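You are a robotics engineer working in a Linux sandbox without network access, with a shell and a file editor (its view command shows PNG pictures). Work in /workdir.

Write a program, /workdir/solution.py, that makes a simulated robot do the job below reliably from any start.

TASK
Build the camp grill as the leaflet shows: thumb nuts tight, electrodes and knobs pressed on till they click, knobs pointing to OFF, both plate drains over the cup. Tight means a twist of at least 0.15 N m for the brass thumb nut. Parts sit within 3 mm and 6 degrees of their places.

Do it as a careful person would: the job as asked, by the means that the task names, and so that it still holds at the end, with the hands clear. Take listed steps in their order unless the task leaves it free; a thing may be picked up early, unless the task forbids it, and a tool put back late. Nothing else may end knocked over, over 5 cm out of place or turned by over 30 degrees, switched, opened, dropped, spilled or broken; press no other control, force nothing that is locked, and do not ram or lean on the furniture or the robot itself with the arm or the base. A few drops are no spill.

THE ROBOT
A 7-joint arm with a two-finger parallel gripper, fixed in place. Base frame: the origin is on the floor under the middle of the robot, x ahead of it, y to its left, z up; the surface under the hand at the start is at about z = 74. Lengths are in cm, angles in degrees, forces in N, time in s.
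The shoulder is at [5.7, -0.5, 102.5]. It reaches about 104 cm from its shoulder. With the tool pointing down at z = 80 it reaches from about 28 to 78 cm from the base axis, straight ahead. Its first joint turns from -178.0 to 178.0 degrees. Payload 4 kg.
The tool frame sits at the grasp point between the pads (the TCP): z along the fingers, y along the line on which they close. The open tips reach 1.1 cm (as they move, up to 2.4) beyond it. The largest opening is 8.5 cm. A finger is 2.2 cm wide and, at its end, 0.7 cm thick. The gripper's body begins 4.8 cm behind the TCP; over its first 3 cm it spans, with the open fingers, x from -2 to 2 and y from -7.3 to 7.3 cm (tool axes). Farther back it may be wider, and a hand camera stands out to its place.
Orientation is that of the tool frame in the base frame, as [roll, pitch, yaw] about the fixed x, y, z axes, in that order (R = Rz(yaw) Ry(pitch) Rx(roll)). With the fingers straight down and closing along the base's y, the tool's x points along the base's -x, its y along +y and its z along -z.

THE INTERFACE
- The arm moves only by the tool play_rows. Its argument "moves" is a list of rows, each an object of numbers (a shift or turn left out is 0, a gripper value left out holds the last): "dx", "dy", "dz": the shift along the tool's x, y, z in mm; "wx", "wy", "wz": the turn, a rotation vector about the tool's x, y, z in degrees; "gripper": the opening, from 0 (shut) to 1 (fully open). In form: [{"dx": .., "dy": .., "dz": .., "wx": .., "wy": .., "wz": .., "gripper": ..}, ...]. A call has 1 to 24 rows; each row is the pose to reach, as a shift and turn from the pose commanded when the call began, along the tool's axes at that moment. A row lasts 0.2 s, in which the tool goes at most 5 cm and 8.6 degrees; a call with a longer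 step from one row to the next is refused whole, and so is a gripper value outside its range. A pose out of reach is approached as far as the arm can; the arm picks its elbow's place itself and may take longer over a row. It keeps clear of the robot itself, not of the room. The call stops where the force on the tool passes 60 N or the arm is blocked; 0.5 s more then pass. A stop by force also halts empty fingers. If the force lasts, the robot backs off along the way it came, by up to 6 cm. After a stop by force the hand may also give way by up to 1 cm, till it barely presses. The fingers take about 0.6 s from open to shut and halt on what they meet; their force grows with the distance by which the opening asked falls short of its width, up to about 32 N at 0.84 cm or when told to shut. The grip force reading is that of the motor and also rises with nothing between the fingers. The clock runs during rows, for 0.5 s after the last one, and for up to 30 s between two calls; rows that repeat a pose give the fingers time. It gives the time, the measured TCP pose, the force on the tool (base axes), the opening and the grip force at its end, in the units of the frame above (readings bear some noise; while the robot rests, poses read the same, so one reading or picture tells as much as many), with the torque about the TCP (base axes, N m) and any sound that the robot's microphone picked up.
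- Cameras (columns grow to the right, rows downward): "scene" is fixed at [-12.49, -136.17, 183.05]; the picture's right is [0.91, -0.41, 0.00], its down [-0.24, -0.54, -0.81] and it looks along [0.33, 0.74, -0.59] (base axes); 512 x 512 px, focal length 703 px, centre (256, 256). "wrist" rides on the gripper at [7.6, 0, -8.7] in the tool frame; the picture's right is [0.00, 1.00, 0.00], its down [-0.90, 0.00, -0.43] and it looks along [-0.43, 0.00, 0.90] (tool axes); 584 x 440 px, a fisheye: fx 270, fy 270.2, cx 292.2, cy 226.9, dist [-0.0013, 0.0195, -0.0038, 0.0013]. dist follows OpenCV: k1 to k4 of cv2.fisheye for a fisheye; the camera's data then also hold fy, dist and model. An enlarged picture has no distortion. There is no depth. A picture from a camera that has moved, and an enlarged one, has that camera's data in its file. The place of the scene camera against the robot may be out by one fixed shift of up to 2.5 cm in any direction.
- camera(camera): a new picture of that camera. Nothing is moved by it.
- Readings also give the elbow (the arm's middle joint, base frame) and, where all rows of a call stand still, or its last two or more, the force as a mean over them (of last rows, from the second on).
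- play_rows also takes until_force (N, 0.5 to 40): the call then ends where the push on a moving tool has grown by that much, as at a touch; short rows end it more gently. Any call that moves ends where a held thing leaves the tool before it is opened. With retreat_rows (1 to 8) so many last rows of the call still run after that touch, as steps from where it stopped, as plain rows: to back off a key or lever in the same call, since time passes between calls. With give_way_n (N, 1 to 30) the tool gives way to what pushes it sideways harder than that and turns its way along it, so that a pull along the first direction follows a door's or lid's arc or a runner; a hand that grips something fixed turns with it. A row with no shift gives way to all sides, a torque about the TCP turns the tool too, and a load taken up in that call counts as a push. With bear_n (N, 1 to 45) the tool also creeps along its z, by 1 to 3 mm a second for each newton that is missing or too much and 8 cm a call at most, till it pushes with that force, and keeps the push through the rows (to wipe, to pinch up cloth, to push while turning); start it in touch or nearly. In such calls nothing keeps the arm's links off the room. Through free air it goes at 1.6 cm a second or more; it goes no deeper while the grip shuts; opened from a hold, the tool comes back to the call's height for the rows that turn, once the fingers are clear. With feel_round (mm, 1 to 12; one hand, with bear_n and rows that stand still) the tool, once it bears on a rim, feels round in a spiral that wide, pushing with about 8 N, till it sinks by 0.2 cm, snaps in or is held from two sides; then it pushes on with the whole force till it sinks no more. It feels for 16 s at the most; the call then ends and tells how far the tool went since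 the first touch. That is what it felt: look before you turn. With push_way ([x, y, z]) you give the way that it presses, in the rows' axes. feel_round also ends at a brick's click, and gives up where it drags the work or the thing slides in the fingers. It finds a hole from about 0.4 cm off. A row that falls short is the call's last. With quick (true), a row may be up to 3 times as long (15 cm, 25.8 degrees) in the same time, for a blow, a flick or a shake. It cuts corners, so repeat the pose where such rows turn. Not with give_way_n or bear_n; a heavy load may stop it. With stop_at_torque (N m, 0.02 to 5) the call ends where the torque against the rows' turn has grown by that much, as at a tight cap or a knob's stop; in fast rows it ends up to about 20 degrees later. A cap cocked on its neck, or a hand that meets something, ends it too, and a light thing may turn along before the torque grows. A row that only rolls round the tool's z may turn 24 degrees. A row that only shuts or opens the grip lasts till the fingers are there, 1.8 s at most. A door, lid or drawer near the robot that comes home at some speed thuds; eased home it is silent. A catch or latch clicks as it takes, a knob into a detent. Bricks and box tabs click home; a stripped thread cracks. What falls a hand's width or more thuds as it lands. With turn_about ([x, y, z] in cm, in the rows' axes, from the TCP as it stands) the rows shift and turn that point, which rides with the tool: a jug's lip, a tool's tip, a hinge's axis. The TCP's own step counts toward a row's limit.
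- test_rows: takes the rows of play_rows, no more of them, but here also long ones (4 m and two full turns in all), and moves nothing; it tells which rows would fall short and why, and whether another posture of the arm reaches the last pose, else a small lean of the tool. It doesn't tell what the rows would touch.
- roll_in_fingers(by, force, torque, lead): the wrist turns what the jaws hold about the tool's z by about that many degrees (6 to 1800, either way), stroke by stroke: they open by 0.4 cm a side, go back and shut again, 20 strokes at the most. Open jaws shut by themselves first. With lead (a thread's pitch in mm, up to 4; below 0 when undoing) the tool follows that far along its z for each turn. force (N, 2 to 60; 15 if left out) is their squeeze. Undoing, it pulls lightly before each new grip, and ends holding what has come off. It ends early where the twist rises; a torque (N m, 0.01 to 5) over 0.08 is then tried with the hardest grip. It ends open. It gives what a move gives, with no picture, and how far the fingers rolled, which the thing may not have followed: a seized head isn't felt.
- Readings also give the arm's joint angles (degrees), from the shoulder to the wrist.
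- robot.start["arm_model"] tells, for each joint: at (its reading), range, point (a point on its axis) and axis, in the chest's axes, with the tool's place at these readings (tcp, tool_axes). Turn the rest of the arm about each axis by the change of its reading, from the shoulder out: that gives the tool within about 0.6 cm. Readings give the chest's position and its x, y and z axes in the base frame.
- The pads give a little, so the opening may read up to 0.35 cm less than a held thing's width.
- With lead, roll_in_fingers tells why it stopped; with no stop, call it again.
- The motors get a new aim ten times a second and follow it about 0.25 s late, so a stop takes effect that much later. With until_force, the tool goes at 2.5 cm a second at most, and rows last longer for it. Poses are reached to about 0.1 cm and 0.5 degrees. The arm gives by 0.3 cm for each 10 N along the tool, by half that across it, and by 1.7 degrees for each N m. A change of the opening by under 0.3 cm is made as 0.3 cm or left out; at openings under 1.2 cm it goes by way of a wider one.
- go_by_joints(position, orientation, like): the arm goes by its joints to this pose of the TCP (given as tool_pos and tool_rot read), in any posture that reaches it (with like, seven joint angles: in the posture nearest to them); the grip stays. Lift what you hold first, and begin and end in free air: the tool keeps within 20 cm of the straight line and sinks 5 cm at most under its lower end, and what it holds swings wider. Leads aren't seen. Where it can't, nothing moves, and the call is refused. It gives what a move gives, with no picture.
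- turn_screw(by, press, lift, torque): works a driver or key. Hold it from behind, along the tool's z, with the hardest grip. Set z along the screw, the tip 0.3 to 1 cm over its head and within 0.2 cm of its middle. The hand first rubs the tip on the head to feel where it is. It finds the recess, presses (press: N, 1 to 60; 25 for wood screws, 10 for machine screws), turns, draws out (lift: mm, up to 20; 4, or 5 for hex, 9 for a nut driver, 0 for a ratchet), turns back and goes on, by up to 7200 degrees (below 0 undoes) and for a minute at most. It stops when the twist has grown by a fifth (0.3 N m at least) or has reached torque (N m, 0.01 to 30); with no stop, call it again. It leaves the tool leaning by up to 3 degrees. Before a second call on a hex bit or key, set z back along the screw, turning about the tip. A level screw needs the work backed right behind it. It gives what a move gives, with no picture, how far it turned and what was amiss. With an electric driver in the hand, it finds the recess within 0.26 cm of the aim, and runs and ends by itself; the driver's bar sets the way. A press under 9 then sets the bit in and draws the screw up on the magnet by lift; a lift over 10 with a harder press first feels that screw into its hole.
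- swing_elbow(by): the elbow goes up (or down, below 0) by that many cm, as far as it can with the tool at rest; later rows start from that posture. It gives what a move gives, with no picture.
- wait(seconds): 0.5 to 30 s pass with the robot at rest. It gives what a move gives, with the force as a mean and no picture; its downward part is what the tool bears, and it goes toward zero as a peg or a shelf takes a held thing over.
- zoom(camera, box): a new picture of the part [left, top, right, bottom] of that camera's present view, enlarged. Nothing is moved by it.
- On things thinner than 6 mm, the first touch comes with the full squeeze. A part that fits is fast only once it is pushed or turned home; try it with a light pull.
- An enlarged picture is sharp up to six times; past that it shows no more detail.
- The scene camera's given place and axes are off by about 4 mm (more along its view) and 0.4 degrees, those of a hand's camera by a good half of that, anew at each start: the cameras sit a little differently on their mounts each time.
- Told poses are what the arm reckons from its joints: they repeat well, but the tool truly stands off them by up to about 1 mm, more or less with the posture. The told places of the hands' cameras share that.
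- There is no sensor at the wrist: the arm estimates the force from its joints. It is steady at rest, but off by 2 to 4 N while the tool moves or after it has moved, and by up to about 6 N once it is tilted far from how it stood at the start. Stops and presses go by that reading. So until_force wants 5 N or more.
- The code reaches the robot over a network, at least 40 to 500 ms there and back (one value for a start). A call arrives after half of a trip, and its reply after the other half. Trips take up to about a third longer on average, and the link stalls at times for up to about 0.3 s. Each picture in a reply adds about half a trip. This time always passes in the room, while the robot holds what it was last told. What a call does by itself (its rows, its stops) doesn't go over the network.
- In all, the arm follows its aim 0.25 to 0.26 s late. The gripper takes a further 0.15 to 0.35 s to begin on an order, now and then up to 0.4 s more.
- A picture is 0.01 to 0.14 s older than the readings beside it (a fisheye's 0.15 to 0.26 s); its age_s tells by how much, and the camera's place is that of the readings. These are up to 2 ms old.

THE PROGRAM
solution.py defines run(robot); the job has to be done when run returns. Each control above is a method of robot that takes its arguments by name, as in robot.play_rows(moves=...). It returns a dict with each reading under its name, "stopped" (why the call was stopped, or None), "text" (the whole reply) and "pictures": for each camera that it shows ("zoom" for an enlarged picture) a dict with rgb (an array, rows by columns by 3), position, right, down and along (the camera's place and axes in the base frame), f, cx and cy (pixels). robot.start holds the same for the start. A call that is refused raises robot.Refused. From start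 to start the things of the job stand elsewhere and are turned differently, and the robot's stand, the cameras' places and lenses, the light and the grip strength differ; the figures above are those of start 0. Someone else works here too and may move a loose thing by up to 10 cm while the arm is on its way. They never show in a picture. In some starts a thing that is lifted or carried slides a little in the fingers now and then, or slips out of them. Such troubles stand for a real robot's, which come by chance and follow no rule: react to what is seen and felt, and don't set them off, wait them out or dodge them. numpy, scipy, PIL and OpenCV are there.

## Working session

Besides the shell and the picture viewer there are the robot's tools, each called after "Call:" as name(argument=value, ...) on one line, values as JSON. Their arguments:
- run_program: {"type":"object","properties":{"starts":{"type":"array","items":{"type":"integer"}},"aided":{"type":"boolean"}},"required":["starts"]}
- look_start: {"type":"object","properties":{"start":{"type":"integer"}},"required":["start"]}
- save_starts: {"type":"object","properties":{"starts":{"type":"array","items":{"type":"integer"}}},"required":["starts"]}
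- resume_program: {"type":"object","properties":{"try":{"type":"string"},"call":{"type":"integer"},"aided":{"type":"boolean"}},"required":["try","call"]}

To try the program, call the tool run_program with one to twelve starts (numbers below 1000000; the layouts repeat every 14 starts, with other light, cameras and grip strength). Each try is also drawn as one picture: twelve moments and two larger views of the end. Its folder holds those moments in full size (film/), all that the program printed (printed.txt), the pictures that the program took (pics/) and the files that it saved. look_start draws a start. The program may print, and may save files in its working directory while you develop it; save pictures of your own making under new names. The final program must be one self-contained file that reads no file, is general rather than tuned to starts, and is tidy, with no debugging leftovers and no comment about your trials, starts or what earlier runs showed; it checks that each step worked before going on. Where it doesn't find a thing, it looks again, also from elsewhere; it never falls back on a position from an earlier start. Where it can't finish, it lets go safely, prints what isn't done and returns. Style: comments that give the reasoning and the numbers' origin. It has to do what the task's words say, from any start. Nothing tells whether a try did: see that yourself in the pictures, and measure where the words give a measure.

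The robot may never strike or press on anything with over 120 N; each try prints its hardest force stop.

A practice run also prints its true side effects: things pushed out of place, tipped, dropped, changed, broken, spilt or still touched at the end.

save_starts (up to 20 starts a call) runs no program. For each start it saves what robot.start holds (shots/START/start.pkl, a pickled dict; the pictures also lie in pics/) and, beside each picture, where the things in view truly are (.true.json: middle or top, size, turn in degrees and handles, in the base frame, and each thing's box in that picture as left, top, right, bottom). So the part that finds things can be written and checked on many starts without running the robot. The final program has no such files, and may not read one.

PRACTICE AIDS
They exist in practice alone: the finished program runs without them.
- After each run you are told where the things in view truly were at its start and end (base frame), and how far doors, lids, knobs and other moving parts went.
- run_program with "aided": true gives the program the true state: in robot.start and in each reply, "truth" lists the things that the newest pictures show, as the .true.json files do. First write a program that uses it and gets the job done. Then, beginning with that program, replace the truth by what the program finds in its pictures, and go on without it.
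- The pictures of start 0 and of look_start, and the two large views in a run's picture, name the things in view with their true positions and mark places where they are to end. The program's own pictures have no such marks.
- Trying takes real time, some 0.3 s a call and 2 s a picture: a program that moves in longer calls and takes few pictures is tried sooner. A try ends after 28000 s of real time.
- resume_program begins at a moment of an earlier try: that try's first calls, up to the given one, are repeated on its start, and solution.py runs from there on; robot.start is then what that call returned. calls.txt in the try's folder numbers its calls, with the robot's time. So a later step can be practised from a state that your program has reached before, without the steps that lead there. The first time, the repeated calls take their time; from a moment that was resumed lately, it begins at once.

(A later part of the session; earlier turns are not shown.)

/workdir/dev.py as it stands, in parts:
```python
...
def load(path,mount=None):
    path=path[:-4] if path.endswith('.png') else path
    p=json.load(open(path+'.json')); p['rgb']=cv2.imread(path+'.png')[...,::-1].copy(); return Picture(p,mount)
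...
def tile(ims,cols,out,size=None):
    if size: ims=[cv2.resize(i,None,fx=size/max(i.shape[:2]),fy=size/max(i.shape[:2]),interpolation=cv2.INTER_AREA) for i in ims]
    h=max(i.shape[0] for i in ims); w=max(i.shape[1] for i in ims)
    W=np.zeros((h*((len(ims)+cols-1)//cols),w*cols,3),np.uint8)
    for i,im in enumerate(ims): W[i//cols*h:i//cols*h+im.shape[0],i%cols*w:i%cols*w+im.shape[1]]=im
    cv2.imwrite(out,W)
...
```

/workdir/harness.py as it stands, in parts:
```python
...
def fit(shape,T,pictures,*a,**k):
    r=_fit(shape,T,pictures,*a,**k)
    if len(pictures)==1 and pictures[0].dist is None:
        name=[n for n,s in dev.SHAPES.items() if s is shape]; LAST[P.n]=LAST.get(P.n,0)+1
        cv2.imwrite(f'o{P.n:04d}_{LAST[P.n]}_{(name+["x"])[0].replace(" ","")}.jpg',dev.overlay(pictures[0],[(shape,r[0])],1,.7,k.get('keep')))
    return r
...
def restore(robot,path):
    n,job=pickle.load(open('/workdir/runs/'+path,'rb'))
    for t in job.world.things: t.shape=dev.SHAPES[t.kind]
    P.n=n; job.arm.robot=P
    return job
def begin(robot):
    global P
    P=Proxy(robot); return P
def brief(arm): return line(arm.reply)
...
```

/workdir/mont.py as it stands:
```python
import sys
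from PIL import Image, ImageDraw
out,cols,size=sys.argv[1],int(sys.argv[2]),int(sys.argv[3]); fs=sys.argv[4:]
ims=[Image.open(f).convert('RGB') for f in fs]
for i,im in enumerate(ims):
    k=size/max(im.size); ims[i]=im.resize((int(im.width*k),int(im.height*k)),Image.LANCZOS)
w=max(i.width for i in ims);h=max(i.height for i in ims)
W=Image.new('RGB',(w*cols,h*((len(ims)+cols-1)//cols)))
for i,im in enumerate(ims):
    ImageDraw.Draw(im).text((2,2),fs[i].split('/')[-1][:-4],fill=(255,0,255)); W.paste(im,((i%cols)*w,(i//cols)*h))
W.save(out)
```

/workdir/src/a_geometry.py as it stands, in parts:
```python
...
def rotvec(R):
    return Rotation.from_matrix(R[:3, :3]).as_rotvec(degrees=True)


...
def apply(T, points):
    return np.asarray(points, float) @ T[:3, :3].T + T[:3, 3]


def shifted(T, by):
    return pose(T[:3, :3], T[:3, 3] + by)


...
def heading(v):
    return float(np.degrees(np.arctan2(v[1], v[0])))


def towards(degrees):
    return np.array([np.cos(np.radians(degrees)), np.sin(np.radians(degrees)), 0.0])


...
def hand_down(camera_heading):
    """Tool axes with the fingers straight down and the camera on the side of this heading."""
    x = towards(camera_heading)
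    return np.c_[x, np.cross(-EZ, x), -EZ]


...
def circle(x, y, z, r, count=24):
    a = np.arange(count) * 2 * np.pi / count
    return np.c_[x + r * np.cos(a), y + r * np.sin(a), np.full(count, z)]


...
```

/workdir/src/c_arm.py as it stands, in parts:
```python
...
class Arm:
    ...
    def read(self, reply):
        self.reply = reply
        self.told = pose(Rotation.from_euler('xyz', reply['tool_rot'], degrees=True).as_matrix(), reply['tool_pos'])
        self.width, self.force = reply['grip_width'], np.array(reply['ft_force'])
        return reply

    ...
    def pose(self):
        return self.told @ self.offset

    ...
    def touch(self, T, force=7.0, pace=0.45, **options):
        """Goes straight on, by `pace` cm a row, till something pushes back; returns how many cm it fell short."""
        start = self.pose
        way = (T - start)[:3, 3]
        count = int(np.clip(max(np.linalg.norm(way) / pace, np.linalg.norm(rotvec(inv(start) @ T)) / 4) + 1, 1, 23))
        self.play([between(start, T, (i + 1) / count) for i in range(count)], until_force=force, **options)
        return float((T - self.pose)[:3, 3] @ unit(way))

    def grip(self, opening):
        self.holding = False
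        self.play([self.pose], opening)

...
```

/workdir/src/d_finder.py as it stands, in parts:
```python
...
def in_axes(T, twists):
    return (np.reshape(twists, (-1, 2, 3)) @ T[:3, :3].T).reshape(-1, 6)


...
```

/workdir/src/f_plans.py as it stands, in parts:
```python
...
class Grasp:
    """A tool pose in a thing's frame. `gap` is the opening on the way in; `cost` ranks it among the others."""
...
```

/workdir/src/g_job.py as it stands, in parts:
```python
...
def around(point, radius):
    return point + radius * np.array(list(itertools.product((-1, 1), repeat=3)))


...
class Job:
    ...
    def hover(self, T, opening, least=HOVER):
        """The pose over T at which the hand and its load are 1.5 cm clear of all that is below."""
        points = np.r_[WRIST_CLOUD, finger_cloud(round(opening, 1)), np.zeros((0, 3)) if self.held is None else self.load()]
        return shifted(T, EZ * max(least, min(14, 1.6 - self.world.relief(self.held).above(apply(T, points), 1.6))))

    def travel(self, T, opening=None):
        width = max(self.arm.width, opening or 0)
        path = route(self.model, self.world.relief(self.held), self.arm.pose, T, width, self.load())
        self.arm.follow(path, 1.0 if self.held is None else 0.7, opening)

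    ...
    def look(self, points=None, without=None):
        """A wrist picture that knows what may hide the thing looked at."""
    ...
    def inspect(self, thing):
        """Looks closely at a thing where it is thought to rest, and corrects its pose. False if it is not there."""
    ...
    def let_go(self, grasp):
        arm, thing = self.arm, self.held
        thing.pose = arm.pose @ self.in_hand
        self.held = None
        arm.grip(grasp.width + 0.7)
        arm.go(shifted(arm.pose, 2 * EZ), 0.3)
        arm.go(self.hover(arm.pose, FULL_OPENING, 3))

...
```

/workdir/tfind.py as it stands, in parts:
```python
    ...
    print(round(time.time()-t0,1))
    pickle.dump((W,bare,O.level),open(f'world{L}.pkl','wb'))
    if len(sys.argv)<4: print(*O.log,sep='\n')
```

```bash
cd /workdir && head -16 runs/018_start2/printed.txt | cut -c1-230; tail -2 runs/018_start2/replies.txt; python mont.py pics/m1.png 4 440 $(ls runs/018_start2/o0*.jpg | sed -n '5p;7p;8p;9p;14p;16p;17p;18p')
```

```text
[30] inspect flat plate (0.13 0.07) 0.77
[33] short -0.08 65.30 (54.74 44.02 77.50) (179.90 0.10 -2.50) F (0.10 2.10 0.60) T (-0.38 0.03 0.12) w 1.68 J (45 62 8 53 -8 65 -40) (stopped in row 12: the force on the tool changed by as much as was asked; the commanded pose no
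[35] grip 67.80 (54.78 44.07 77.55) (179.90 0.10 -2.60) F (0.30 2.50 -1.70) T (-0.46 0.05 0.04) w 0.39 J (45 63 8 53 -8 65 -40) ()
[37] h0.7 (0.05 -0.02 -0.07) (1.33 0.14 -0.09) 0.79 69.40 (54.73 44.08 78.19) (-179.60 0.10 -2.50) F (0.70 2.60 -6.80) T (-0.14 0.13 0.02) w 0.39 J (45 62 8 53 -8 65 -40) ()
[39] h1.5 (-0.02 -0.01 -0.03) (1.75 0.14 -0.13) 0.78 71.50 (54.85 44.11 79.03) (179.50 0.20 -2.50) F (1.30 2.60 -6.20) T (-0.10 0.29 0.00) w 0.39 J (45 62 8 51 -8 68 -41) ()
[41] h2.5 (-0.03 0.00 -0.02) (1.65 0.14 -0.12) 0.79 73.60 (54.81 44.11 80.07) (180.00 0.20 -2.50) F (1.10 2.10 -6.10) T (-0.10 0.15 -0.04) w 0.39 J (45 61 8 52 -8 68 -40) ()
[43] h4 (-0.04 -0.05 -0.04) (1.87 0.12 -0.11) 0.79 75.80 (54.79 43.97 81.55) (180.00 0.20 -2.50) F (1.00 2.70 -5.00) T (-0.10 0.09 0.06) w 0.39 J (45 60 8 51 -8 70 -40) ()
[45] wait (-0.04 -0.03 -0.05) (1.97 0.16 -0.14) 0.78 87.20 (54.78 43.98 81.52) (180.00 0.20 -2.50) F (1.00 2.50 -4.90) T (-0.08 0.08 0.07) w 0.45 J (45 60 8 51 -8 70 -40) ()
[47] h8 (0.01 0.01 0.05) (1.75 0.12 -0.13) 0.75 89.60 (54.74 44.17 85.56) (179.80 0.10 -2.50) F (2.00 2.30 -4.40) T (-0.02 0.25 -0.02) w 0.45 J (45 58 9 48 -8 75 -41) ()
[50] moved (0.01 0.01 0.03) (1.78 0.03 -0.08) 0.78 94.20 (54.68 44.06 85.61) (180.00 0.00 -2.50) F (2.70 4.00 -4.40) T (-0.31 0.38 0.08) w 0.45 J (45 57 8 49 -7 74 -41) ()
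[53] down (0.01 -0.00 -0.09) (1.10 0.24 -0.14) 0.80 99.80 (54.74 44.12 77.70) (179.60 0.30 -2.50) F (-0.60 2.60 -3.20) T (-0.28 -0.15 -0.01) w 0.39 J (45 63 8 52 -8 66 -41) ()
[57] inspect flat plate (0.07 0.08) 0.72
[60] inspect ribbed plate (0.05 0.34) 0.57
[63] short 0.13 118.50 (52.82 -27.62 77.72) (-179.90 0.00 -3.90) F (2.10 2.30 0.60) T (-0.40 0.24 0.01) w 1.68 J (-28 48 6 85 -6 47 31) (stopped in row 12: the force on the tool changed by as much as was asked; the commanded pose 
[65] grip 121.00 (52.89 -27.51 77.85) (-179.90 -0.10 -3.90) F (1.70 2.30 0.50) T (-0.39 0.38 -0.05) w 0.39 J (-27 48 6 85 -6 47 31) ()
[67] h0.7 (-0.11 -0.04 0.22) (-2.19 0.03 -0.17) 0.61 122.50 (52.93 -27.57 78.39) (179.80 0.20 -3.80) F (1.50 2.20 -4.50) T (-0.45 0.23 0.09) w 0.39 J (-27 48 6 85 -6 48 31) ()
[79] play_rows 6 {} 147.80 (52.89 -27.50 85.85) (180.00 0.00 -3.90) F (1.20 2.10 -3.90) T (-0.65 0.15 0.10) w 0.87 J (-27 42 6 82 -5 57 30) ()
[81] play_rows 7 {} 150.60 (52.90 -27.53 80.82) (-179.80 0.00 -3.80) F (2.20 2.80 -2.20) T (-0.55 0.32 0.10) w 0.53 J (-28 46 5 84 -5 51 31) ()
```

View /workdir/pics/m1.png

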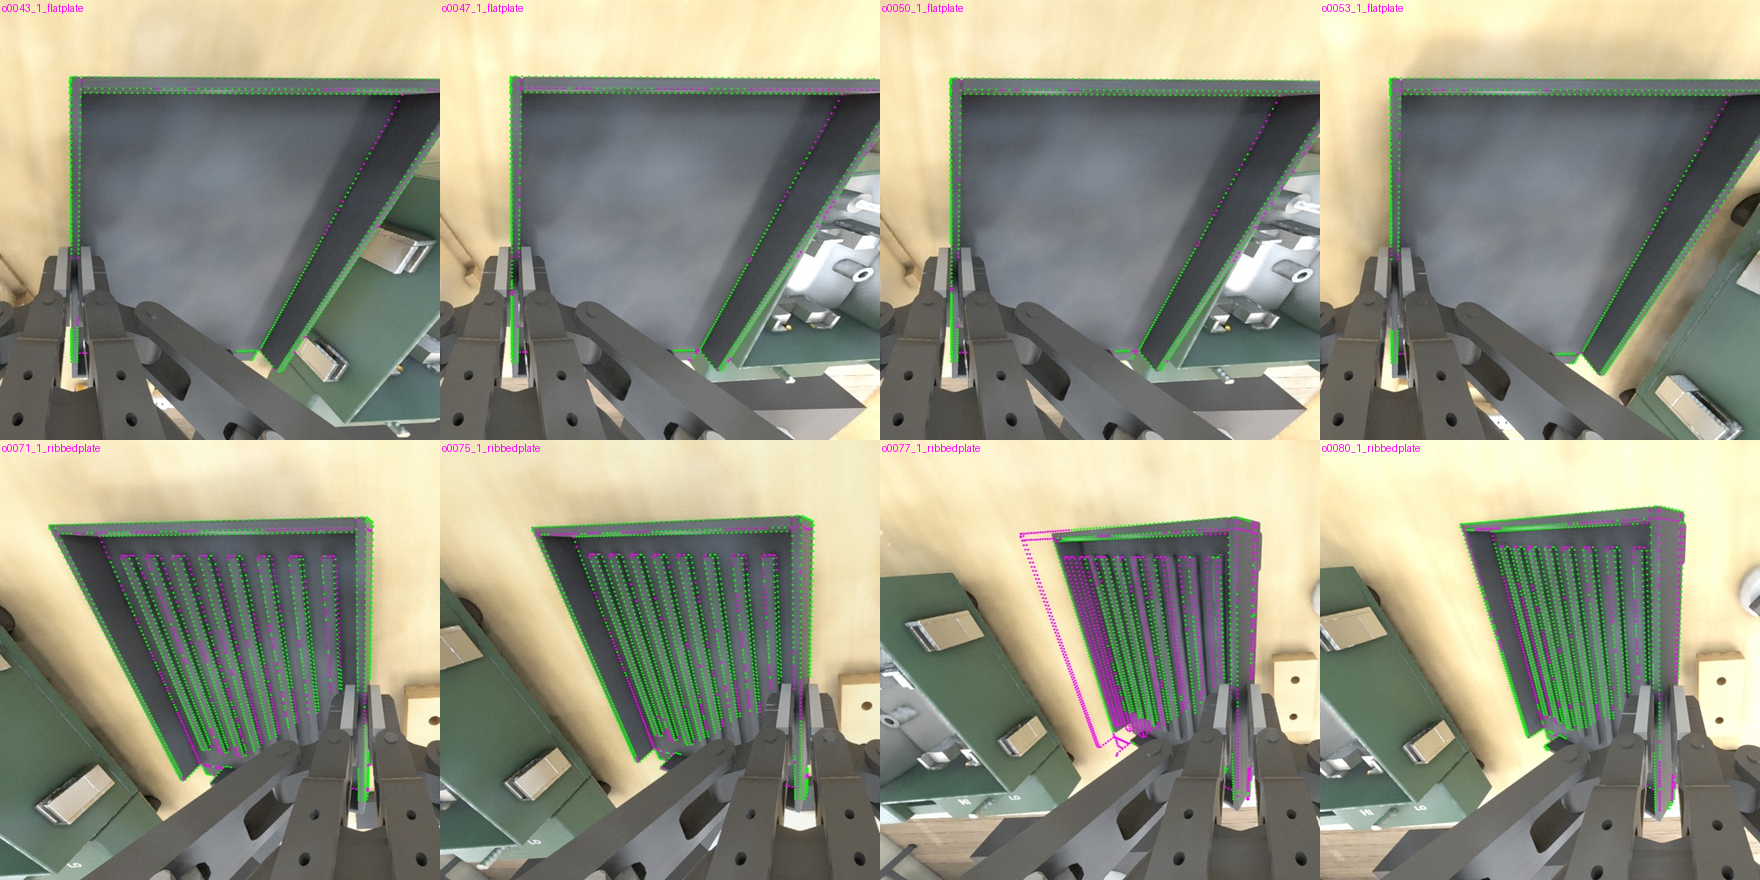

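```bash
cd /workdir
cat > solution.py <<'E'
def run(robot):
    r=robot.play_rows(moves=[{'gripper':0}]*8)
    print('GF',r['gripper_force'],r['grip_width'])
E
```

```text
(no output)
```

Call:
run_program(starts=[0,1,3,4,5,6,7,8], aided=true)

```text
start 0: the program ran to its end; ended at 3 s after 1 calls; force stops 0; side effects: none; picture: runs/019_start0/film.png
truly, at the start (base frame, cm): green fire box middle [43.0, 5.0, 77.7], turned -90.0 degrees; burner tube middle [26.4, 6.8, 74.9], turned -11.0 degrees; heat tent middle [33.0, -16.9, 75.1], turned -78.0 degrees; flat cooking plate middle [55.4, 33.3, 75.3], turned -84.0 degrees; burner tube middle [38.5, 33.6, 75.5], turned -176.0 degrees; heat tent middle [42.9, -46.3, 75.1], turned -10.0 degrees; ribbed cooking plate middle [66.3, -34.7, 75.3], turned 45.0 degrees; side wind guard middle [49.2, 55.3, 78.6], turned -17.0 degrees; side wind guard middle [48.2, 51.9, 78.6], turned -17.0 degrees; back wind guard middle [47.2, 48.6, 78.6], turned -17.0 degrees; drip cup middle [30.3, 54.8, 75.8], turned 116.0 degrees; brass thumb nut middle [34.9, -24.5, 75.0], turned 135.0 degrees; spark electrode middle [45.1, -15.0, 74.6], turned -176.0 degrees; grey gas knob middle [28.0, -28.6, 75.4], turned -50.0 degrees; brass thumb nut middle [61.9, 4.7, 75.0], turned -63.0 degrees; spark electrode middle [59.9, -10.3, 74.6], turned -27.0 degrees
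truly, at the end (base frame, cm): green fire box middle [43.0, 5.0, 77.7], turned -90.0 degrees; burner tube middle [26.4, 6.8, 74.9], turned -11.0 degrees; heat tent middle [33.0, -16.9, 75.1], turned -78.0 degrees; flat cooking plate middle [55.4, 33.3, 75.3], turned -84.0 degrees; burner tube middle [38.5, 33.6, 75.5], turned -176.0 degrees; heat tent middle [42.9, -46.3, 75.1], turned -10.0 degrees; ribbed cooking plate middle [66.3, -34.7, 75.3], turned 45.0 degrees; side wind guard middle [49.2, 55.3, 78.6], turned -17.0 degrees; side wind guard middle [48.2, 51.9, 78.6], turned -17.0 degrees; back wind guard middle [47.2, 48.6, 78.6], turned -17.0 degrees; drip cup middle [30.3, 54.8, 75.8], turned 116.0 degrees; brass thumb nut middle [34.9, -24.5, 75.0], turned 135.0 degrees; spark electrode middle [45.1, -15.0, 74.6], turned -176.0 degrees; grey gas knob middle [28.0, -28.6, 75.4], turned -50.0 degrees; brass thumb nut middle [61.9, 4.7, 75.0], turned -63.0 degrees; spark electrode middle [59.9, -10.3, 74.6], turned -27.0 degrees
GF 22.8 0.0

start 1: the program ran to its end; ended at 3 s after 1 calls; force stops 0; side effects: none; picture: runs/019_start1/film.png
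truly, at the start (base frame, cm): green fire box middle [42.8, 34.2, 77.7], turned -147.0 degrees; burner tube middle [13.1, 42.8, 75.5], turned -145.0 degrees; heat tent middle [70.2, -12.4, 75.1], turned -90.0 degrees; flat cooking plate middle [28.4, 61.2, 75.3], turned -139.0 degrees; burner tube middle [17.1, 45.7, 75.5], turned -145.0 degrees; heat tent middle [59.7, -3.6, 75.1], turned -77.0 degrees; ribbed cooking plate middle [65.5, 16.9, 75.3], turned -38.0 degrees; side wind guard middle [10.1, 71.2, 78.6], turned 45.0 degrees; side wind guard middle [12.6, 68.7, 78.6], turned 45.0 degrees; back wind guard middle [15.1, 66.3, 78.6], turned 45.0 degrees; drip cup middle [3.1, 58.7, 75.8], turned 59.0 degrees; brass thumb nut middle [55.7, 3.3, 75.0], turned -36.0 degrees; spark electrode middle [49.1, 13.0, 74.6], turned -94.0 degrees; grey gas knob middle [87.3, 1.2, 75.4], turned -66.0 degrees; brass thumb nut middle [76.9, 7.8, 75.0], turned -74.0 degrees; spark electrode middle [73.1, 28.8, 74.6], turned -44.0 degrees
truly, at the end (base frame, cm): green fire box middle [42.8, 34.2, 77.7], turned -147.0 degrees; burner tube middle [13.1, 42.8, 75.5], turned -145.0 degrees; heat tent middle [70.2, -12.4, 75.1], turned -90.0 degrees; flat cooking plate middle [28.4, 61.2, 75.3], turned -139.0 degrees; burner tube middle [17.1, 45.7, 75.5], turned -145.0 degrees; heat tent middle [59.7, -3.6, 75.1], turned -77.0 degrees; ribbed cooking plate middle [65.5, 16.9, 75.3], turned -38.0 degrees; side wind guard middle [10.1, 71.2, 78.6], turned 45.0 degrees; side wind guard middle [12.6, 68.7, 78.6], turned 45.0 degrees; back wind guard middle [15.1, 66.3, 78.6], turned 45.0 degrees; drip cup middle [3.1, 58.7, 75.8], turned 59.0 degrees; brass thumb nut middle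 [55.7, 3.3, 75.0], turned -36.0 degrees; spark electrode middle [49.1, 13.0, 74.6], turned -94.0 degrees; grey gas knob middle [87.3, 1.2, 75.4], turned -66.0 degrees; brass thumb nut middle [76.9, 7.8, 75.0], turned -74.0 degrees; spark electrode middle [73.1, 28.8, 74.6], turned -44.0 degrees
GF 36.5 0.0

start 3: the program ran to its end; ended at 3 s after 1 calls; force stops 0; side effects: none; picture: runs/019_start3/film.png
truly, at the start (base frame, cm): green fire box middle [43.6, 23.7, 77.7], turned -93.0 degrees; burner tube middle [33.8, 53.9, 75.5], turned 173.0 degrees; heat tent middle [30.9, 1.1, 75.1], turned -96.0 degrees; flat cooking plate middle [56.0, 52.1, 75.3], turned -103.0 degrees; burner tube middle [24.7, 25.5, 74.9], turned -14.0 degrees; heat tent middle [29.7, -9.0, 75.1], turned -68.0 degrees; ribbed cooking plate middle [49.0, -4.2, 75.3], turned -96.0 degrees; side wind guard middle [38.5, 78.4, 78.6], turned -17.0 degrees; side wind guard middle [37.5, 75.1, 78.6], turned -17.0 degrees; back wind guard middle [36.4, 71.8, 78.6], turned -17.0 degrees; drip cup middle [25.9, 62.2, 75.8], turned 167.0 degrees; brass thumb nut middle [63.3, 9.9, 75.0], turned -58.0 degrees; spark electrode middle [25.2, -18.8, 74.6], turned -135.0 degrees; grey gas knob middle [43.7, -32.2, 75.4], turned 123.0 degrees; brass thumb nut middle [50.2, -17.8, 75.0], turned 152.0 degrees; spark electrode middle [71.0, -2.3, 74.6], turned 93.0 degrees
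truly, at the end (base frame, cm): green fire box middle [43.6, 23.7, 77.7], turned -93.0 degrees; burner tube middle [33.8, 53.9, 75.5], turned 173.0 degrees; heat tent middle [30.9, 1.1, 75.1], turned -96.0 degrees; flat cooking plate middle [56.0, 52.1, 75.3], turned -103.0 degrees; burner tube middle [24.7, 25.5, 74.9], turned -14.0 degrees; heat tent middle [29.7, -9.0, 75.1], turned -68.0 degrees; ribbed cooking plate middle [49.0, -4.2, 75.3], turned -96.0 degrees; side wind guard middle [38.5, 78.4, 78.6], turned -17.0 degrees; side wind guard middle [37.5, 75.1, 78.6], turned -17.0 degrees; back wind guard middle [36.4, 71.8, 78.6], turned -17.0 degrees; drip cup middle [25.9, 62.2, 75.8], turned 167.0 degrees; brass thumb nut middle [63.3, 9.9, 75.0], turned -58.0 degrees; spark electrode middle [25.2, -18.8, 74.6], turned -135.0 degrees; grey gas knob middle [43.7, -32.2, 75.4], turned 123.0 degrees; brass thumb nut middle [50.2, -17.8, 75.0], turned 152.0 degrees; spark electrode middle [71.0, -2.3, 74.6], turned 93.0 degrees
GF 27.9 0.0

start 4: the program ran to its end; ended at 3 s after 1 calls; force stops 0; side effects: none; picture: runs/019_start4/film.png
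truly, at the start (base frame, cm): green fire box middle [43.0, 15.0, 77.7], turned -90.0 degrees; burner tube middle [29.0, 40.8, 75.5], turned 177.0 degrees; heat tent middle [45.1, -14.4, 75.1], turned -148.0 degrees; flat cooking plate middle [52.7, 44.5, 75.3], turned -94.0 degrees; burner tube middle [34.0, 40.5, 75.5], turned 177.0 degrees; heat tent middle [31.3, -15.1, 75.1], turned 117.0 degrees; ribbed cooking plate middle [69.2, -30.1, 75.3], turned 127.0 degrees; side wind guard middle [43.6, 63.6, 78.6], turned 7.0 degrees; side wind guard middle [44.0, 60.1, 78.6], turned 7.0 degrees; back wind guard middle [44.5, 56.6, 78.6], turned 7.0 degrees; drip cup middle [42.3, 71.1, 75.8], turned 158.0 degrees; brass thumb nut middle [32.5, -32.2, 75.0], turned -133.0 degrees; spark electrode middle [36.3, -5.7, 74.6], turned 97.0 degrees; grey gas knob middle [29.4, -25.4, 75.4], turned 29.0 degrees; brass thumb nut middle [53.0, -11.4, 75.0], turned -14.0 degrees; spark electrode middle [57.0, -4.8, 74.6], turned 129.0 degrees
truly, at the end (base frame, cm): green fire box middle [43.0, 15.0, 77.7], turned -90.0 degrees; burner tube middle [29.0, 40.8, 75.5], turned 177.0 degrees; heat tent middle [45.1, -14.4, 75.1], turned -148.0 degrees; flat cooking plate middle [52.7, 44.5, 75.3], turned -94.0 degrees; burner tube middle [34.0, 40.5, 75.5], turned 177.0 degrees; heat tent middle [31.3, -15.1, 75.1], turned 117.0 degrees; ribbed cooking plate middle [69.2, -30.1, 75.3], turned 127.0 degrees; side wind guard middle [43.6, 63.6, 78.6], turned 7.0 degrees; side wind guard middle [44.0, 60.1, 78.6], turned 7.0 degrees; back wind guard middle [44.5, 56.6, 78.6], turned 7.0 degrees; drip cup middle [42.3, 71.1, 75.8], turned 158.0 degrees; brass thumb nut middle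 [32.5, -32.2, 75.0], turned -133.0 degrees; spark electrode middle [36.3, -5.7, 74.6], turned 97.0 degrees; grey gas knob middle [29.4, -25.4, 75.4], turned 29.0 degrees; brass thumb nut middle [53.0, -11.4, 75.0], turned -14.0 degrees; spark electrode middle [57.0, -4.8, 74.6], turned 129.0 degrees
GF 28.4 0.0

start 5: the program ran to its end; ended at 3 s after 1 calls; force stops 0; side effects: none; picture: runs/019_start5/film.png
truly, at the start (base frame, cm): green fire box middle [44.1, 39.0, 77.7], turned 41.0 degrees; burner tube middle [12.2, 41.0, 75.5], turned -141.0 degrees; heat tent middle [47.9, 9.5, 75.1], turned -65.0 degrees; flat cooking plate middle [28.1, 60.3, 75.3], turned 37.0 degrees; burner tube middle [16.0, 44.2, 75.5], turned -141.0 degrees; heat tent middle [56.7, 2.8, 75.1], turned -39.0 degrees; ribbed cooking plate middle [64.3, 19.1, 75.3], turned 130.0 degrees; side wind guard middle [12.1, 76.4, 78.6], turned 27.0 degrees; side wind guard middle [13.7, 73.3, 78.6], turned 27.0 degrees; back wind guard middle [15.3, 70.2, 78.6], turned 27.0 degrees; drip cup middle [0.0, 61.6, 75.8], turned 148.0 degrees; brass thumb nut middle [88.2, 28.9, 75.0], turned -55.0 degrees; spark electrode middle [72.3, 30.6, 74.6], turned -89.0 degrees; grey gas knob middle [76.8, -7.0, 75.4], turned -68.0 degrees; brass thumb nut middle [61.8, 32.6, 75.0], turned 89.0 degrees; spark electrode middle [63.4, -5.0, 74.6], turned 136.0 degrees
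truly, at the end (base frame, cm): green fire box middle [44.1, 39.0, 77.7], turned 41.0 degrees; burner tube middle [12.2, 41.0, 75.5], turned -141.0 degrees; heat tent middle [47.9, 9.5, 75.1], turned -65.0 degrees; flat cooking plate middle [28.1, 60.3, 75.3], turned 37.0 degrees; burner tube middle [16.0, 44.2, 75.5], turned -141.0 degrees; heat tent middle [56.7, 2.8, 75.1], turned -39.0 degrees; ribbed cooking plate middle [64.3, 19.1, 75.3], turned 130.0 degrees; side wind guard middle [12.1, 76.4, 78.6], turned 27.0 degrees; side wind guard middle [13.7, 73.3, 78.6], turned 27.0 degrees; back wind guard middle [15.3, 70.2, 78.6], turned 27.0 degrees; drip cup middle [0.0, 61.6, 75.8], turned 148.0 degrees; brass thumb nut middle [88.2, 28.9, 75.0], turned -55.0 degrees; spark electrode middle [72.3, 30.6, 74.6], turned -89.0 degrees; grey gas knob middle [76.8, -7.0, 75.4], turned -68.0 degrees; brass thumb nut middle [61.8, 32.6, 75.0], turned 89.0 degrees; spark electrode middle [63.4, -5.0, 74.6], turned 136.0 degrees
GF 25.0 0.0

start 6: the program ran to its end; ended at 3 s after 1 calls; force stops 0; side effects: none; picture: runs/019_start6/film.png
truly, at the start (base frame, cm): green fire box middle [48.6, -6.6, 77.7], turned -90.0 degrees; burner tube middle [72.0, 14.6, 74.9], turned 1.0 degrees; heat tent middle [41.4, -28.9, 75.1], turned -90.0 degrees; flat cooking plate middle [58.8, 19.7, 75.3], turned -93.0 degrees; burner tube middle [44.7, 20.0, 75.5], turned 180.0 degrees; heat tent middle [41.2, -35.5, 75.1], turned -90.0 degrees; ribbed cooking plate middle [70.9, -41.3, 75.3], turned -95.0 degrees; side wind guard middle [59.8, 38.4, 78.6], turned -5.0 degrees; side wind guard middle [59.5, 34.9, 78.6], turned -5.0 degrees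; back wind guard middle [59.3, 31.4, 78.6], turned -5.0 degrees; drip cup middle [45.4, 44.8, 75.8], turned -128.0 degrees; brass thumb nut middle [58.8, -58.4, 75.0], turned -111.0 degrees; spark electrode middle [43.2, -42.0, 74.6], turned 95.0 degrees; grey gas knob middle [36.0, -42.5, 75.4], turned 76.0 degrees; brass thumb nut middle [55.4, -34.9, 75.0], turned -167.0 degrees; spark electrode middle [46.4, -54.6, 74.6], turned -79.0 degrees
truly, at the end (base frame, cm): green fire box middle [48.6, -6.6, 77.7], turned -90.0 degrees; burner tube middle [72.0, 14.6, 74.9], turned 1.0 degrees; heat tent middle [41.4, -28.9, 75.1], turned -90.0 degrees; flat cooking plate middle [58.8, 19.7, 75.3], turned -93.0 degrees; burner tube middle [44.7, 20.0, 75.5], turned 180.0 degrees; heat tent middle [41.2, -35.5, 75.1], turned -90.0 degrees; ribbed cooking plate middle [70.9, -41.3, 75.3], turned -95.0 degrees; side wind guard middle [59.8, 38.4, 78.6], turned -5.0 degrees; side wind guard middle [59.5, 34.9, 78.6], turned -5.0 degrees; back wind guard middle [59.3, 31.4, 78.6], turned -5.0 degrees; drip cup middle [45.4, 44.8, 75.8], turned -128.0 degrees; brass thumb nut middle [58.8, -58.4, 75.0], turned -111.0 degrees; spark electrode middle [43.2, -42.0, 74.6], turned 95.0 degrees; grey gas knob middle [36.0, -42.5, 75.4], turned 76.0 degrees; brass thumb nut middle [55.4, -34.9, 75.0], turned -167.0 degrees; spark electrode middle [46.4, -54.6, 74.6], turned -79.0 degrees
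GF 24.1 0.0

start 7: the program ran to its end; ended at 3 s after 1 calls; force stops 0; side effects: none; picture: runs/019_start7/film.png
truly, at the start (base frame, cm): green fire box middle [48.2, 1.7, 77.7], turned -94.0 degrees; burner tube middle [31.3, 12.1, 74.9], turned -178.0 degrees; heat tent middle [36.9, -21.5, 75.1], turned -79.0 degrees; flat cooking plate middle [56.4, 29.4, 75.3], turned -96.0 degrees; burner tube middle [36.1, 51.4, 74.9], turned -116.0 degrees; heat tent middle [34.7, -33.2, 75.1], turned 172.0 degrees; ribbed cooking plate middle [56.1, -25.5, 75.3], turned -91.0 degrees; side wind guard middle [52.5, 48.2, 78.6], turned 0.0 degrees; side wind guard middle [52.5, 44.7, 78.6], turned 0.0 degrees; back wind guard middle [52.5, 41.2, 78.6], turned 0.0 degrees; drip cup middle [36.2, 39.2, 75.8], turned -45.0 degrees; brass thumb nut middle [61.4, -54.0, 75.0], turned -100.0 degrees; spark electrode middle [45.0, -49.1, 74.6], turned 99.0 degrees; grey gas knob middle [37.3, -44.4, 75.4], turned 82.0 degrees; brass thumb nut middle [40.8, -31.0, 75.0], turned 167.0 degrees; spark electrode middle [58.5, -49.5, 74.6], turned 140.0 degrees
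truly, at the end (base frame, cm): green fire box middle [48.2, 1.7, 77.7], turned -94.0 degrees; burner tube middle [31.3, 12.1, 74.9], turned -178.0 degrees; heat tent middle [36.9, -21.5, 75.1], turned -79.0 degrees; flat cooking plate middle [56.4, 29.4, 75.3], turned -96.0 degrees; burner tube middle [36.1, 51.4, 74.9], turned -116.0 degrees; heat tent middle [34.7, -33.2, 75.1], turned 172.0 degrees; ribbed cooking plate middle [56.1, -25.5, 75.3], turned -91.0 degrees; side wind guard middle [52.5, 48.2, 78.6], turned 0.0 degrees; side wind guard middle [52.5, 44.7, 78.6], turned 0.0 degrees; back wind guard middle [52.5, 41.2, 78.6], turned 0.0 degrees; drip cup middle [36.2, 39.2, 75.8], turned -45.0 degrees; brass thumb nut middle [61.4, -54.0, 75.0], turned -100.0 degrees; spark electrode middle [45.0, -49.1, 74.6], turned 99.0 degrees; grey gas knob middle [37.3, -44.4, 75.4], turned 82.0 degrees; brass thumb nut middle [40.8, -31.0, 75.0], turned 167.0 degrees; spark electrode middle [58.5, -49.5, 74.6], turned 140.0 degrees
GF 23.4 0.0

start 8: the program ran to its end; ended at 3 s after 1 calls; force stops 0; side effects: none; picture: runs/019_start8/film.png
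truly, at the start (base frame, cm): green fire box middle [49.9, -1.1, 77.7], turned -92.0 degrees; burner tube middle [47.3, 30.2, 74.9], turned -171.0 degrees; heat tent middle [37.0, -29.8, 75.1], turned -24.0 degrees; flat cooking plate middle [60.8, 27.7, 75.3], turned 177.0 degrees; burner tube middle [38.9, 30.8, 75.5], turned -172.0 degrees; heat tent middle [49.6, -53.5, 75.1], turned 178.0 degrees; ribbed cooking plate middle [53.1, -30.8, 75.3], turned -88.0 degrees; side wind guard middle [52.5, 48.2, 78.6], turned 0.0 degrees; side wind guard middle [52.5, 44.7, 78.6], turned 0.0 degrees; back wind guard middle [52.5, 41.2, 78.6], turned 0.0 degrees; drip cup middle [54.0, 57.2, 75.8], turned -93.0 degrees; brass thumb nut middle [69.2, -26.5, 75.0], turned -17.0 degrees; spark electrode middle [62.0, -47.2, 74.6], turned 179.0 degrees; grey gas knob middle [67.5, -36.4, 75.4], turned 92.0 degrees; brass thumb nut middle [80.9, -39.7, 75.0], turned 101.0 degrees; spark electrode middle [66.2, -12.7, 74.6], turned -150.0 degrees
truly, at the end (base frame, cm): green fire box middle [49.9, -1.1, 77.7], turned -92.0 degrees; burner tube middle [47.3, 30.2, 74.9], turned -171.0 degrees; heat tent middle [37.0, -29.8, 75.1], turned -24.0 degrees; flat cooking plate middle [60.8, 27.7, 75.3], turned 177.0 degrees; burner tube middle [38.9, 30.8, 75.5], turned -172.0 degrees; heat tent middle [49.6, -53.5, 75.1], turned 178.0 degrees; ribbed cooking plate middle [53.1, -30.8, 75.3], turned -88.0 degrees; side wind guard middle [52.5, 48.2, 78.6], turned 0.0 degrees; side wind guard middle [52.5, 44.7, 78.6], turned 0.0 degrees; back wind guard middle [52.5, 41.2, 78.6], turned 0.0 degrees; drip cup middle [54.0, 57.2, 75.8], turned -93.0 degrees; brass thumb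 nut middle [69.2, -26.5, 75.0], turned -17.0 degrees; spark electrode middle [62.0, -47.2, 74.6], turned 179.0 degrees; grey gas knob middle [67.5, -36.4, 75.4], turned 92.0 degrees; brass thumb nut middle [80.9, -39.7, 75.0], turned 101.0 degrees; spark electrode middle [66.2, -12.7, 74.6], turned -150.0 degrees
GF 23.6 0.0
```

```bash
cd /workdir
cat > tmap.py <<'E'
from dev import *
ims=[]
for L in map(int,sys.argv[1:]):
    Wl,bare,level=pickle.load(open(f'world{L}.pkl','rb')); k=4
    im=np.full((150*k,115*k,3),255,np.uint8)
    c=np.mean([T[:2,3] for _,T in Wl],0)
    def px(p): return np.c_[(p[:,0]+12)*k,(c[1]+75-p[:,1])*k].astype(np.int32)
    for p in px(bare): cv2.circle(im,tuple(p.tolist()),1,(150,220,150),-1)
    for r in (25,72.5): cv2.polylines(im,[px(circle(6,0,0,r,90))],True,(0,0,255))
    for kind,T in Wl:
        for s in SHAPES[kind].solids: cv2.polylines(im,[cv2.convexHull(px(apply(T,s.corners)))],True,(0,0,0))
        cv2.putText(im,kind[:4],tuple(px(T[None,:3,3])[0].tolist()),0,.4,(255,0,0))
    cv2.putText(im,f'L{L}',(5,20),0,.7,(0,0,0)); ims.append(im)
tile(ims,4,'pics/m1.png')
E
python tmap.py 0 3 5 6 10 11 12 13
```

```text
(no output)
```

View /workdir/pics/m1.png

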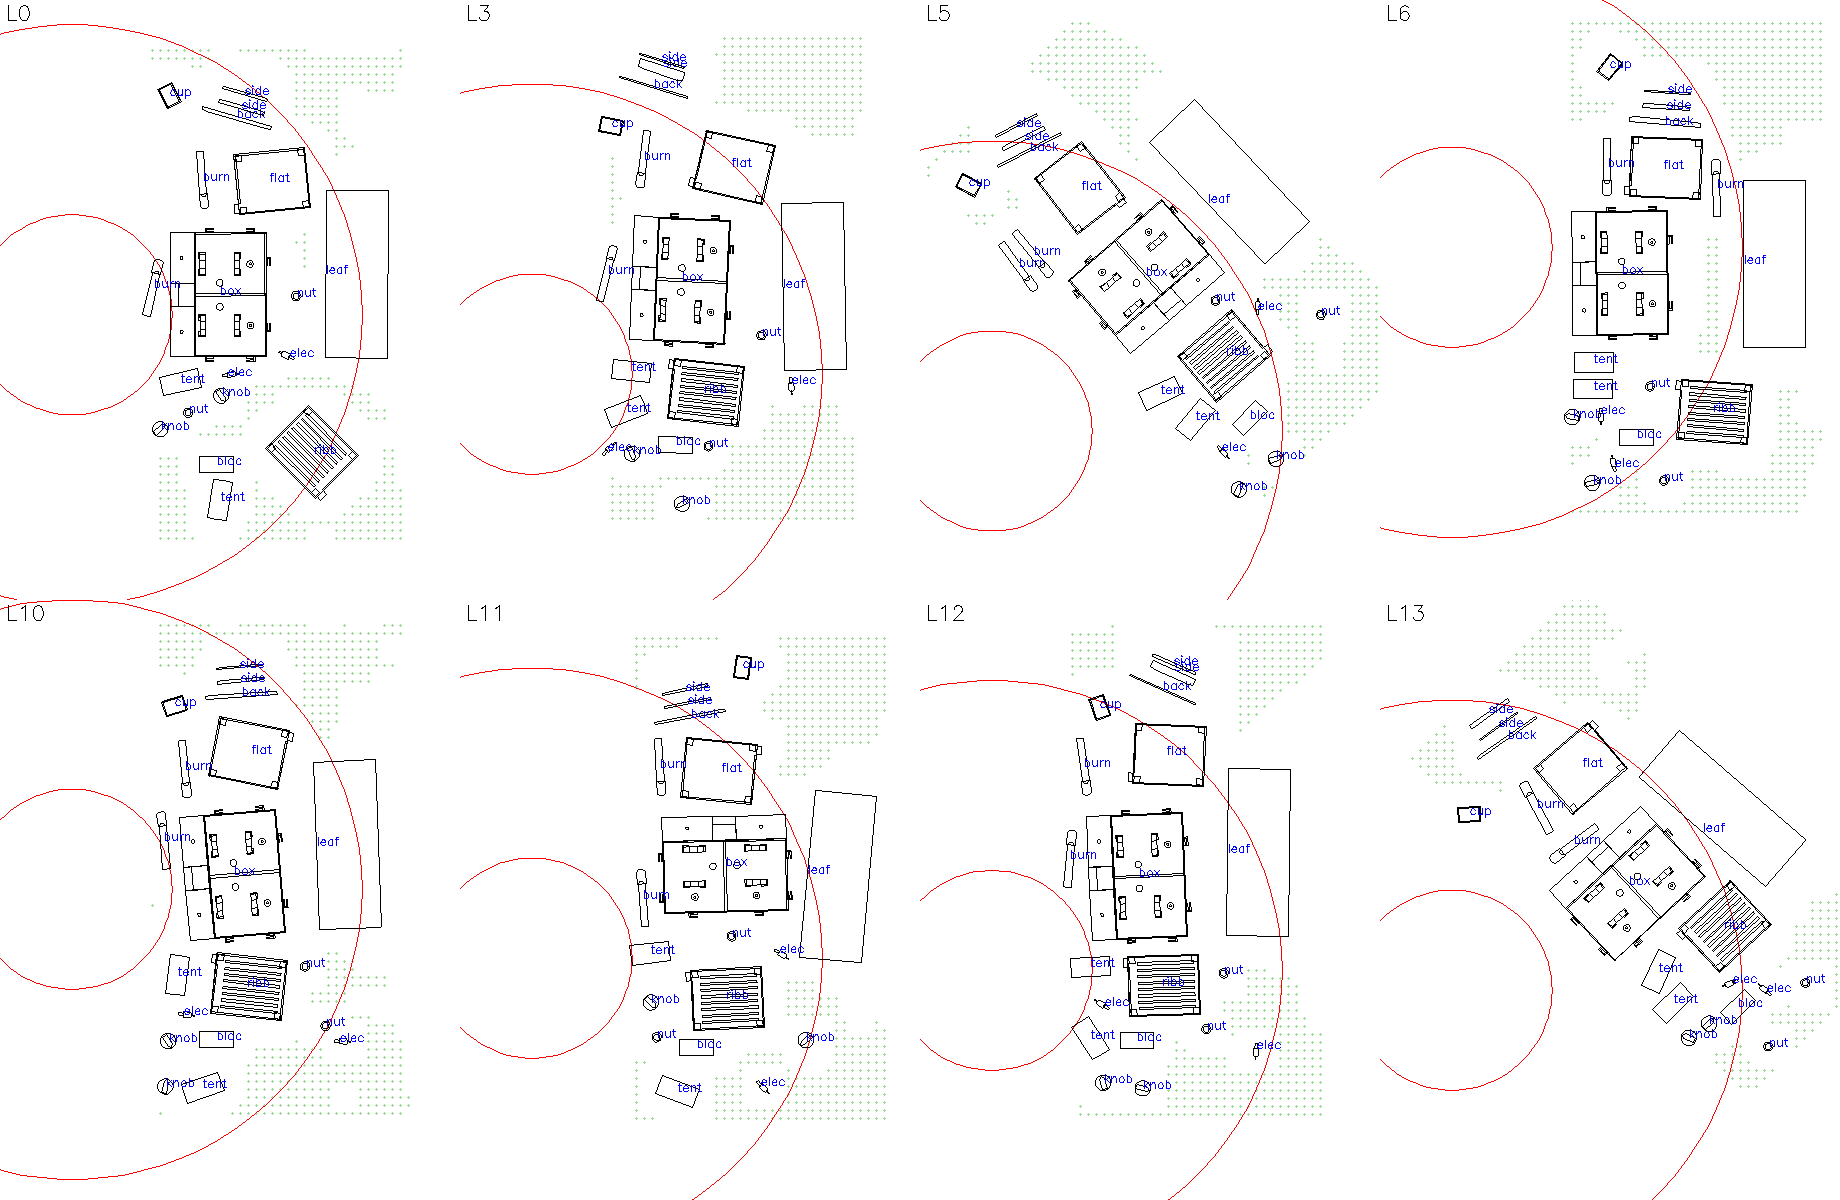

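```bash
cd /workdir && cat > solution.py <<'E'
import sys; sys.path.insert(0,'/workdir')
import harness as H
from dev import *
import dev
log=H.log; brief=H.brief
def sag(job,thing,tag):
    arm=job.arm
    T = arm.pose @ job.in_hand
    picture = job.look(apply(T, thing.shape.corners), thing)
    T, shown, left = dev.fit(thing.shape, T, [picture], in_axes(arm.pose, np.diag([0.2, 0.1, 0.2, 3,3,0.5])), apply(arm.pose, (0, 0, tip(arm.holding) - 0.2)))
    job.in_hand=inv(arm.pose)@T
    ch=job.in_hand@job.g.pose
    log(tag,apply(ch,(0,0,1.7))-(0,0,1.7),rotvec(ch),shown,brief(arm)[:100])
def run(robot):
    H.begin(robot); job=H.restore(robot,'012_start2/ck_survey.pkl'); arm=job.arm; arm.read(robot.start)
    thing=job.world.all('ribbed plate')[0]
    for lean,y in ((0,0.6),(15,-0.5)):
        g=job.g=Grasp((0,y,1.3),90,lean,5.34,1.12,5.75)
        job.travel(job.hover(thing.pose@g.pose,FULL_OPENING),FULL_OPENING); job.inspect(thing)
        T=thing.pose@g.pose
        arm.go(shifted(T, EZ * 4),opening=5.75);arm.go(shifted(T, EZ * 1))
        log('short',arm.touch(shifted(T,-.3*EZ),5,.25)-.3,brief(arm)[:100])
        arm.go(shifted(arm.pose,0.1*EZ)); T=arm.pose
        arm.grip(0); log('grip',brief(arm)[:100])
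        arm.holding,job.held,job.in_hand=5.34,thing,inv(T)@thing.pose
        arm.go(shifted(T,2*EZ),0.3); sag(job,thing,'h2')
        arm.go(shifted(T,8*EZ+5*EX),0.7); arm.go(shifted(T,8*EZ),0.7); sag(job,thing,'moved')
        arm.go(shifted(T,3*EZ),0.3);arm.go(shifted(T,0.05*EZ),0.1)
        job.let_go(g)
    # the rack
    g=job.world.all('back guard')[0]; mid=job.world.all('side guard')[0].pose[:3,3]+EZ
    views=[]
    for h,d in ((45,0),(-110,0),(-20,5),(110,0)):
        R=rot(EZ,heading(mid-job.model.column))@hand_down(h)
        T=pose(R,mid+13*EZ-d*R[:,0]-3*towards(heading(mid-job.model.column)))
        try: job.travel(T,FULL_OPENING)
        except Trouble as e: print(e); continue
        views.append(arm.look(around(mid+2*EZ,7)))
    for p in views: p._slopes=None; p.blockers=[]
    pickle.dump((views,[(t.kind,t.pose) for t in job.world.things]),open('rack.pkl','wb'))
E
```

```text
(no output)
```

Call:
resume_program(try="012_start2", call=28)

```text
start 2: the program crashed; ended at 68 s after 8 calls; force stops 0; side effects: none; picture: runs/020_start2/film.png
truly, at the start (base frame, cm): green fire box middle [48.1, 9.2, 77.7], turned -87.0 degrees; burner tube middle [32.4, 37.8, 75.5], turned 172.0 degrees; heat tent middle [33.8, -17.6, 75.1], turned -120.0 degrees; flat cooking plate middle [53.7, 36.7, 75.3], turned -93.0 degrees; burner tube middle [37.4, 37.1, 75.5], turned 172.0 degrees; heat tent middle [36.6, -30.8, 75.1], turned -179.0 degrees; ribbed cooking plate middle [52.7, -20.1, 75.3], turned -94.0 degrees; side wind guard middle [47.5, 57.6, 78.6], turned 25.0 degrees; side wind guard middle [49.0, 54.5, 78.6], turned 25.0 degrees; back wind guard middle [50.5, 51.3, 78.6], turned 25.0 degrees; drip cup middle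 [34.0, 62.1, 75.8], turned 105.0 degrees; brass thumb nut middle [74.5, -16.5, 75.0], turned -91.0 degrees; spark electrode middle [77.7, -11.1, 74.6], turned 10.0 degrees; grey gas knob middle [56.5, -35.8, 75.4], turned -132.0 degrees; brass thumb nut middle [66.0, -38.3, 75.0], turned -32.0 degrees; spark electrode middle [29.4, -33.1, 74.6], turned 81.0 degrees
truly, at the end (base frame, cm): green fire box middle [48.1, 9.2, 77.7], turned -87.0 degrees; burner tube middle [32.4, 37.8, 75.5], turned 172.0 degrees; heat tent middle [33.8, -17.6, 75.1], turned -120.0 degrees; flat cooking plate middle [53.7, 36.7, 75.3], turned -93.0 degrees; burner tube middle [37.4, 37.1, 75.5], turned 172.0 degrees; heat tent middle [36.6, -30.8, 75.1], turned -179.0 degrees; ribbed cooking plate middle [52.8, -19.7, 75.3], turned -94.0 degrees; side wind guard middle [47.5, 57.6, 78.6], turned 25.0 degrees; side wind guard middle [49.0, 54.5, 78.6], turned 25.0 degrees; back wind guard middle [50.5, 51.3, 78.6], turned 25.0 degrees; drip cup middle [34.0, 62.1, 75.8], turned 105.0 degrees; brass thumb nut middle [74.5, -16.5, 75.0], turned -91.0 degrees; spark electrode middle [77.7, -11.1, 74.6], turned 10.0 degrees; grey gas knob middle [56.5, -35.8, 75.4], turned -132.0 degrees; brass thumb nut middle [66.0, -38.3, 75.0], turned -32.0 degrees; spark electrode middle [29.4, -33.1, 74.6], turned 81.0 degrees
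[30] inspect ribbed plate (0.08 0.37) 0.52
[33] short 0.23 63.80 (53.30 -20.14 77.42) (-180.00 0.10 -3.90) F (1.00 2.30 0.40) T (-0.36 0.18 0.08) w 5.80 J (-14
[35] grip 66.60 (53.47 -20.17 77.87) (179.90 -0.20 -3.50) F (1.70 1.10 4.50) T (-0.26 0.23 0.01) w 0.00 J (-14
Traceback (most recent call last):
  File "solution.py", line 26, in run
    arm.go(shifted(T,2*EZ),0.3); sag(job,thing,'h2')
    ~~~~~~^^^^^^^^^^^^^^^^^^^^^
  File "/workdir/src/c_arm.py", line 117, in go
    self.follow([between(self.pose, T, t) for t in np.linspace(0, 1, 25)], speed, opening)
    ~~~~~~~~~~~^^^^^^^^^^^^^^^^^^^^^^^^^^^^^^^^^^^^^^^^^^^^^^^^^^^^^^^^^^^^^^^^^^^^^^^^^^^
  File "/workdir/src/c_arm.py", line 114, in follow
    raise Trouble(f"the arm was stopped on its way: {reply['stopped'] or 'out of reach'}")
dev.Trouble: the arm was stopped on its way: stopped in row 3: the held thing left the tool; the commanded pose is now the measured one
```

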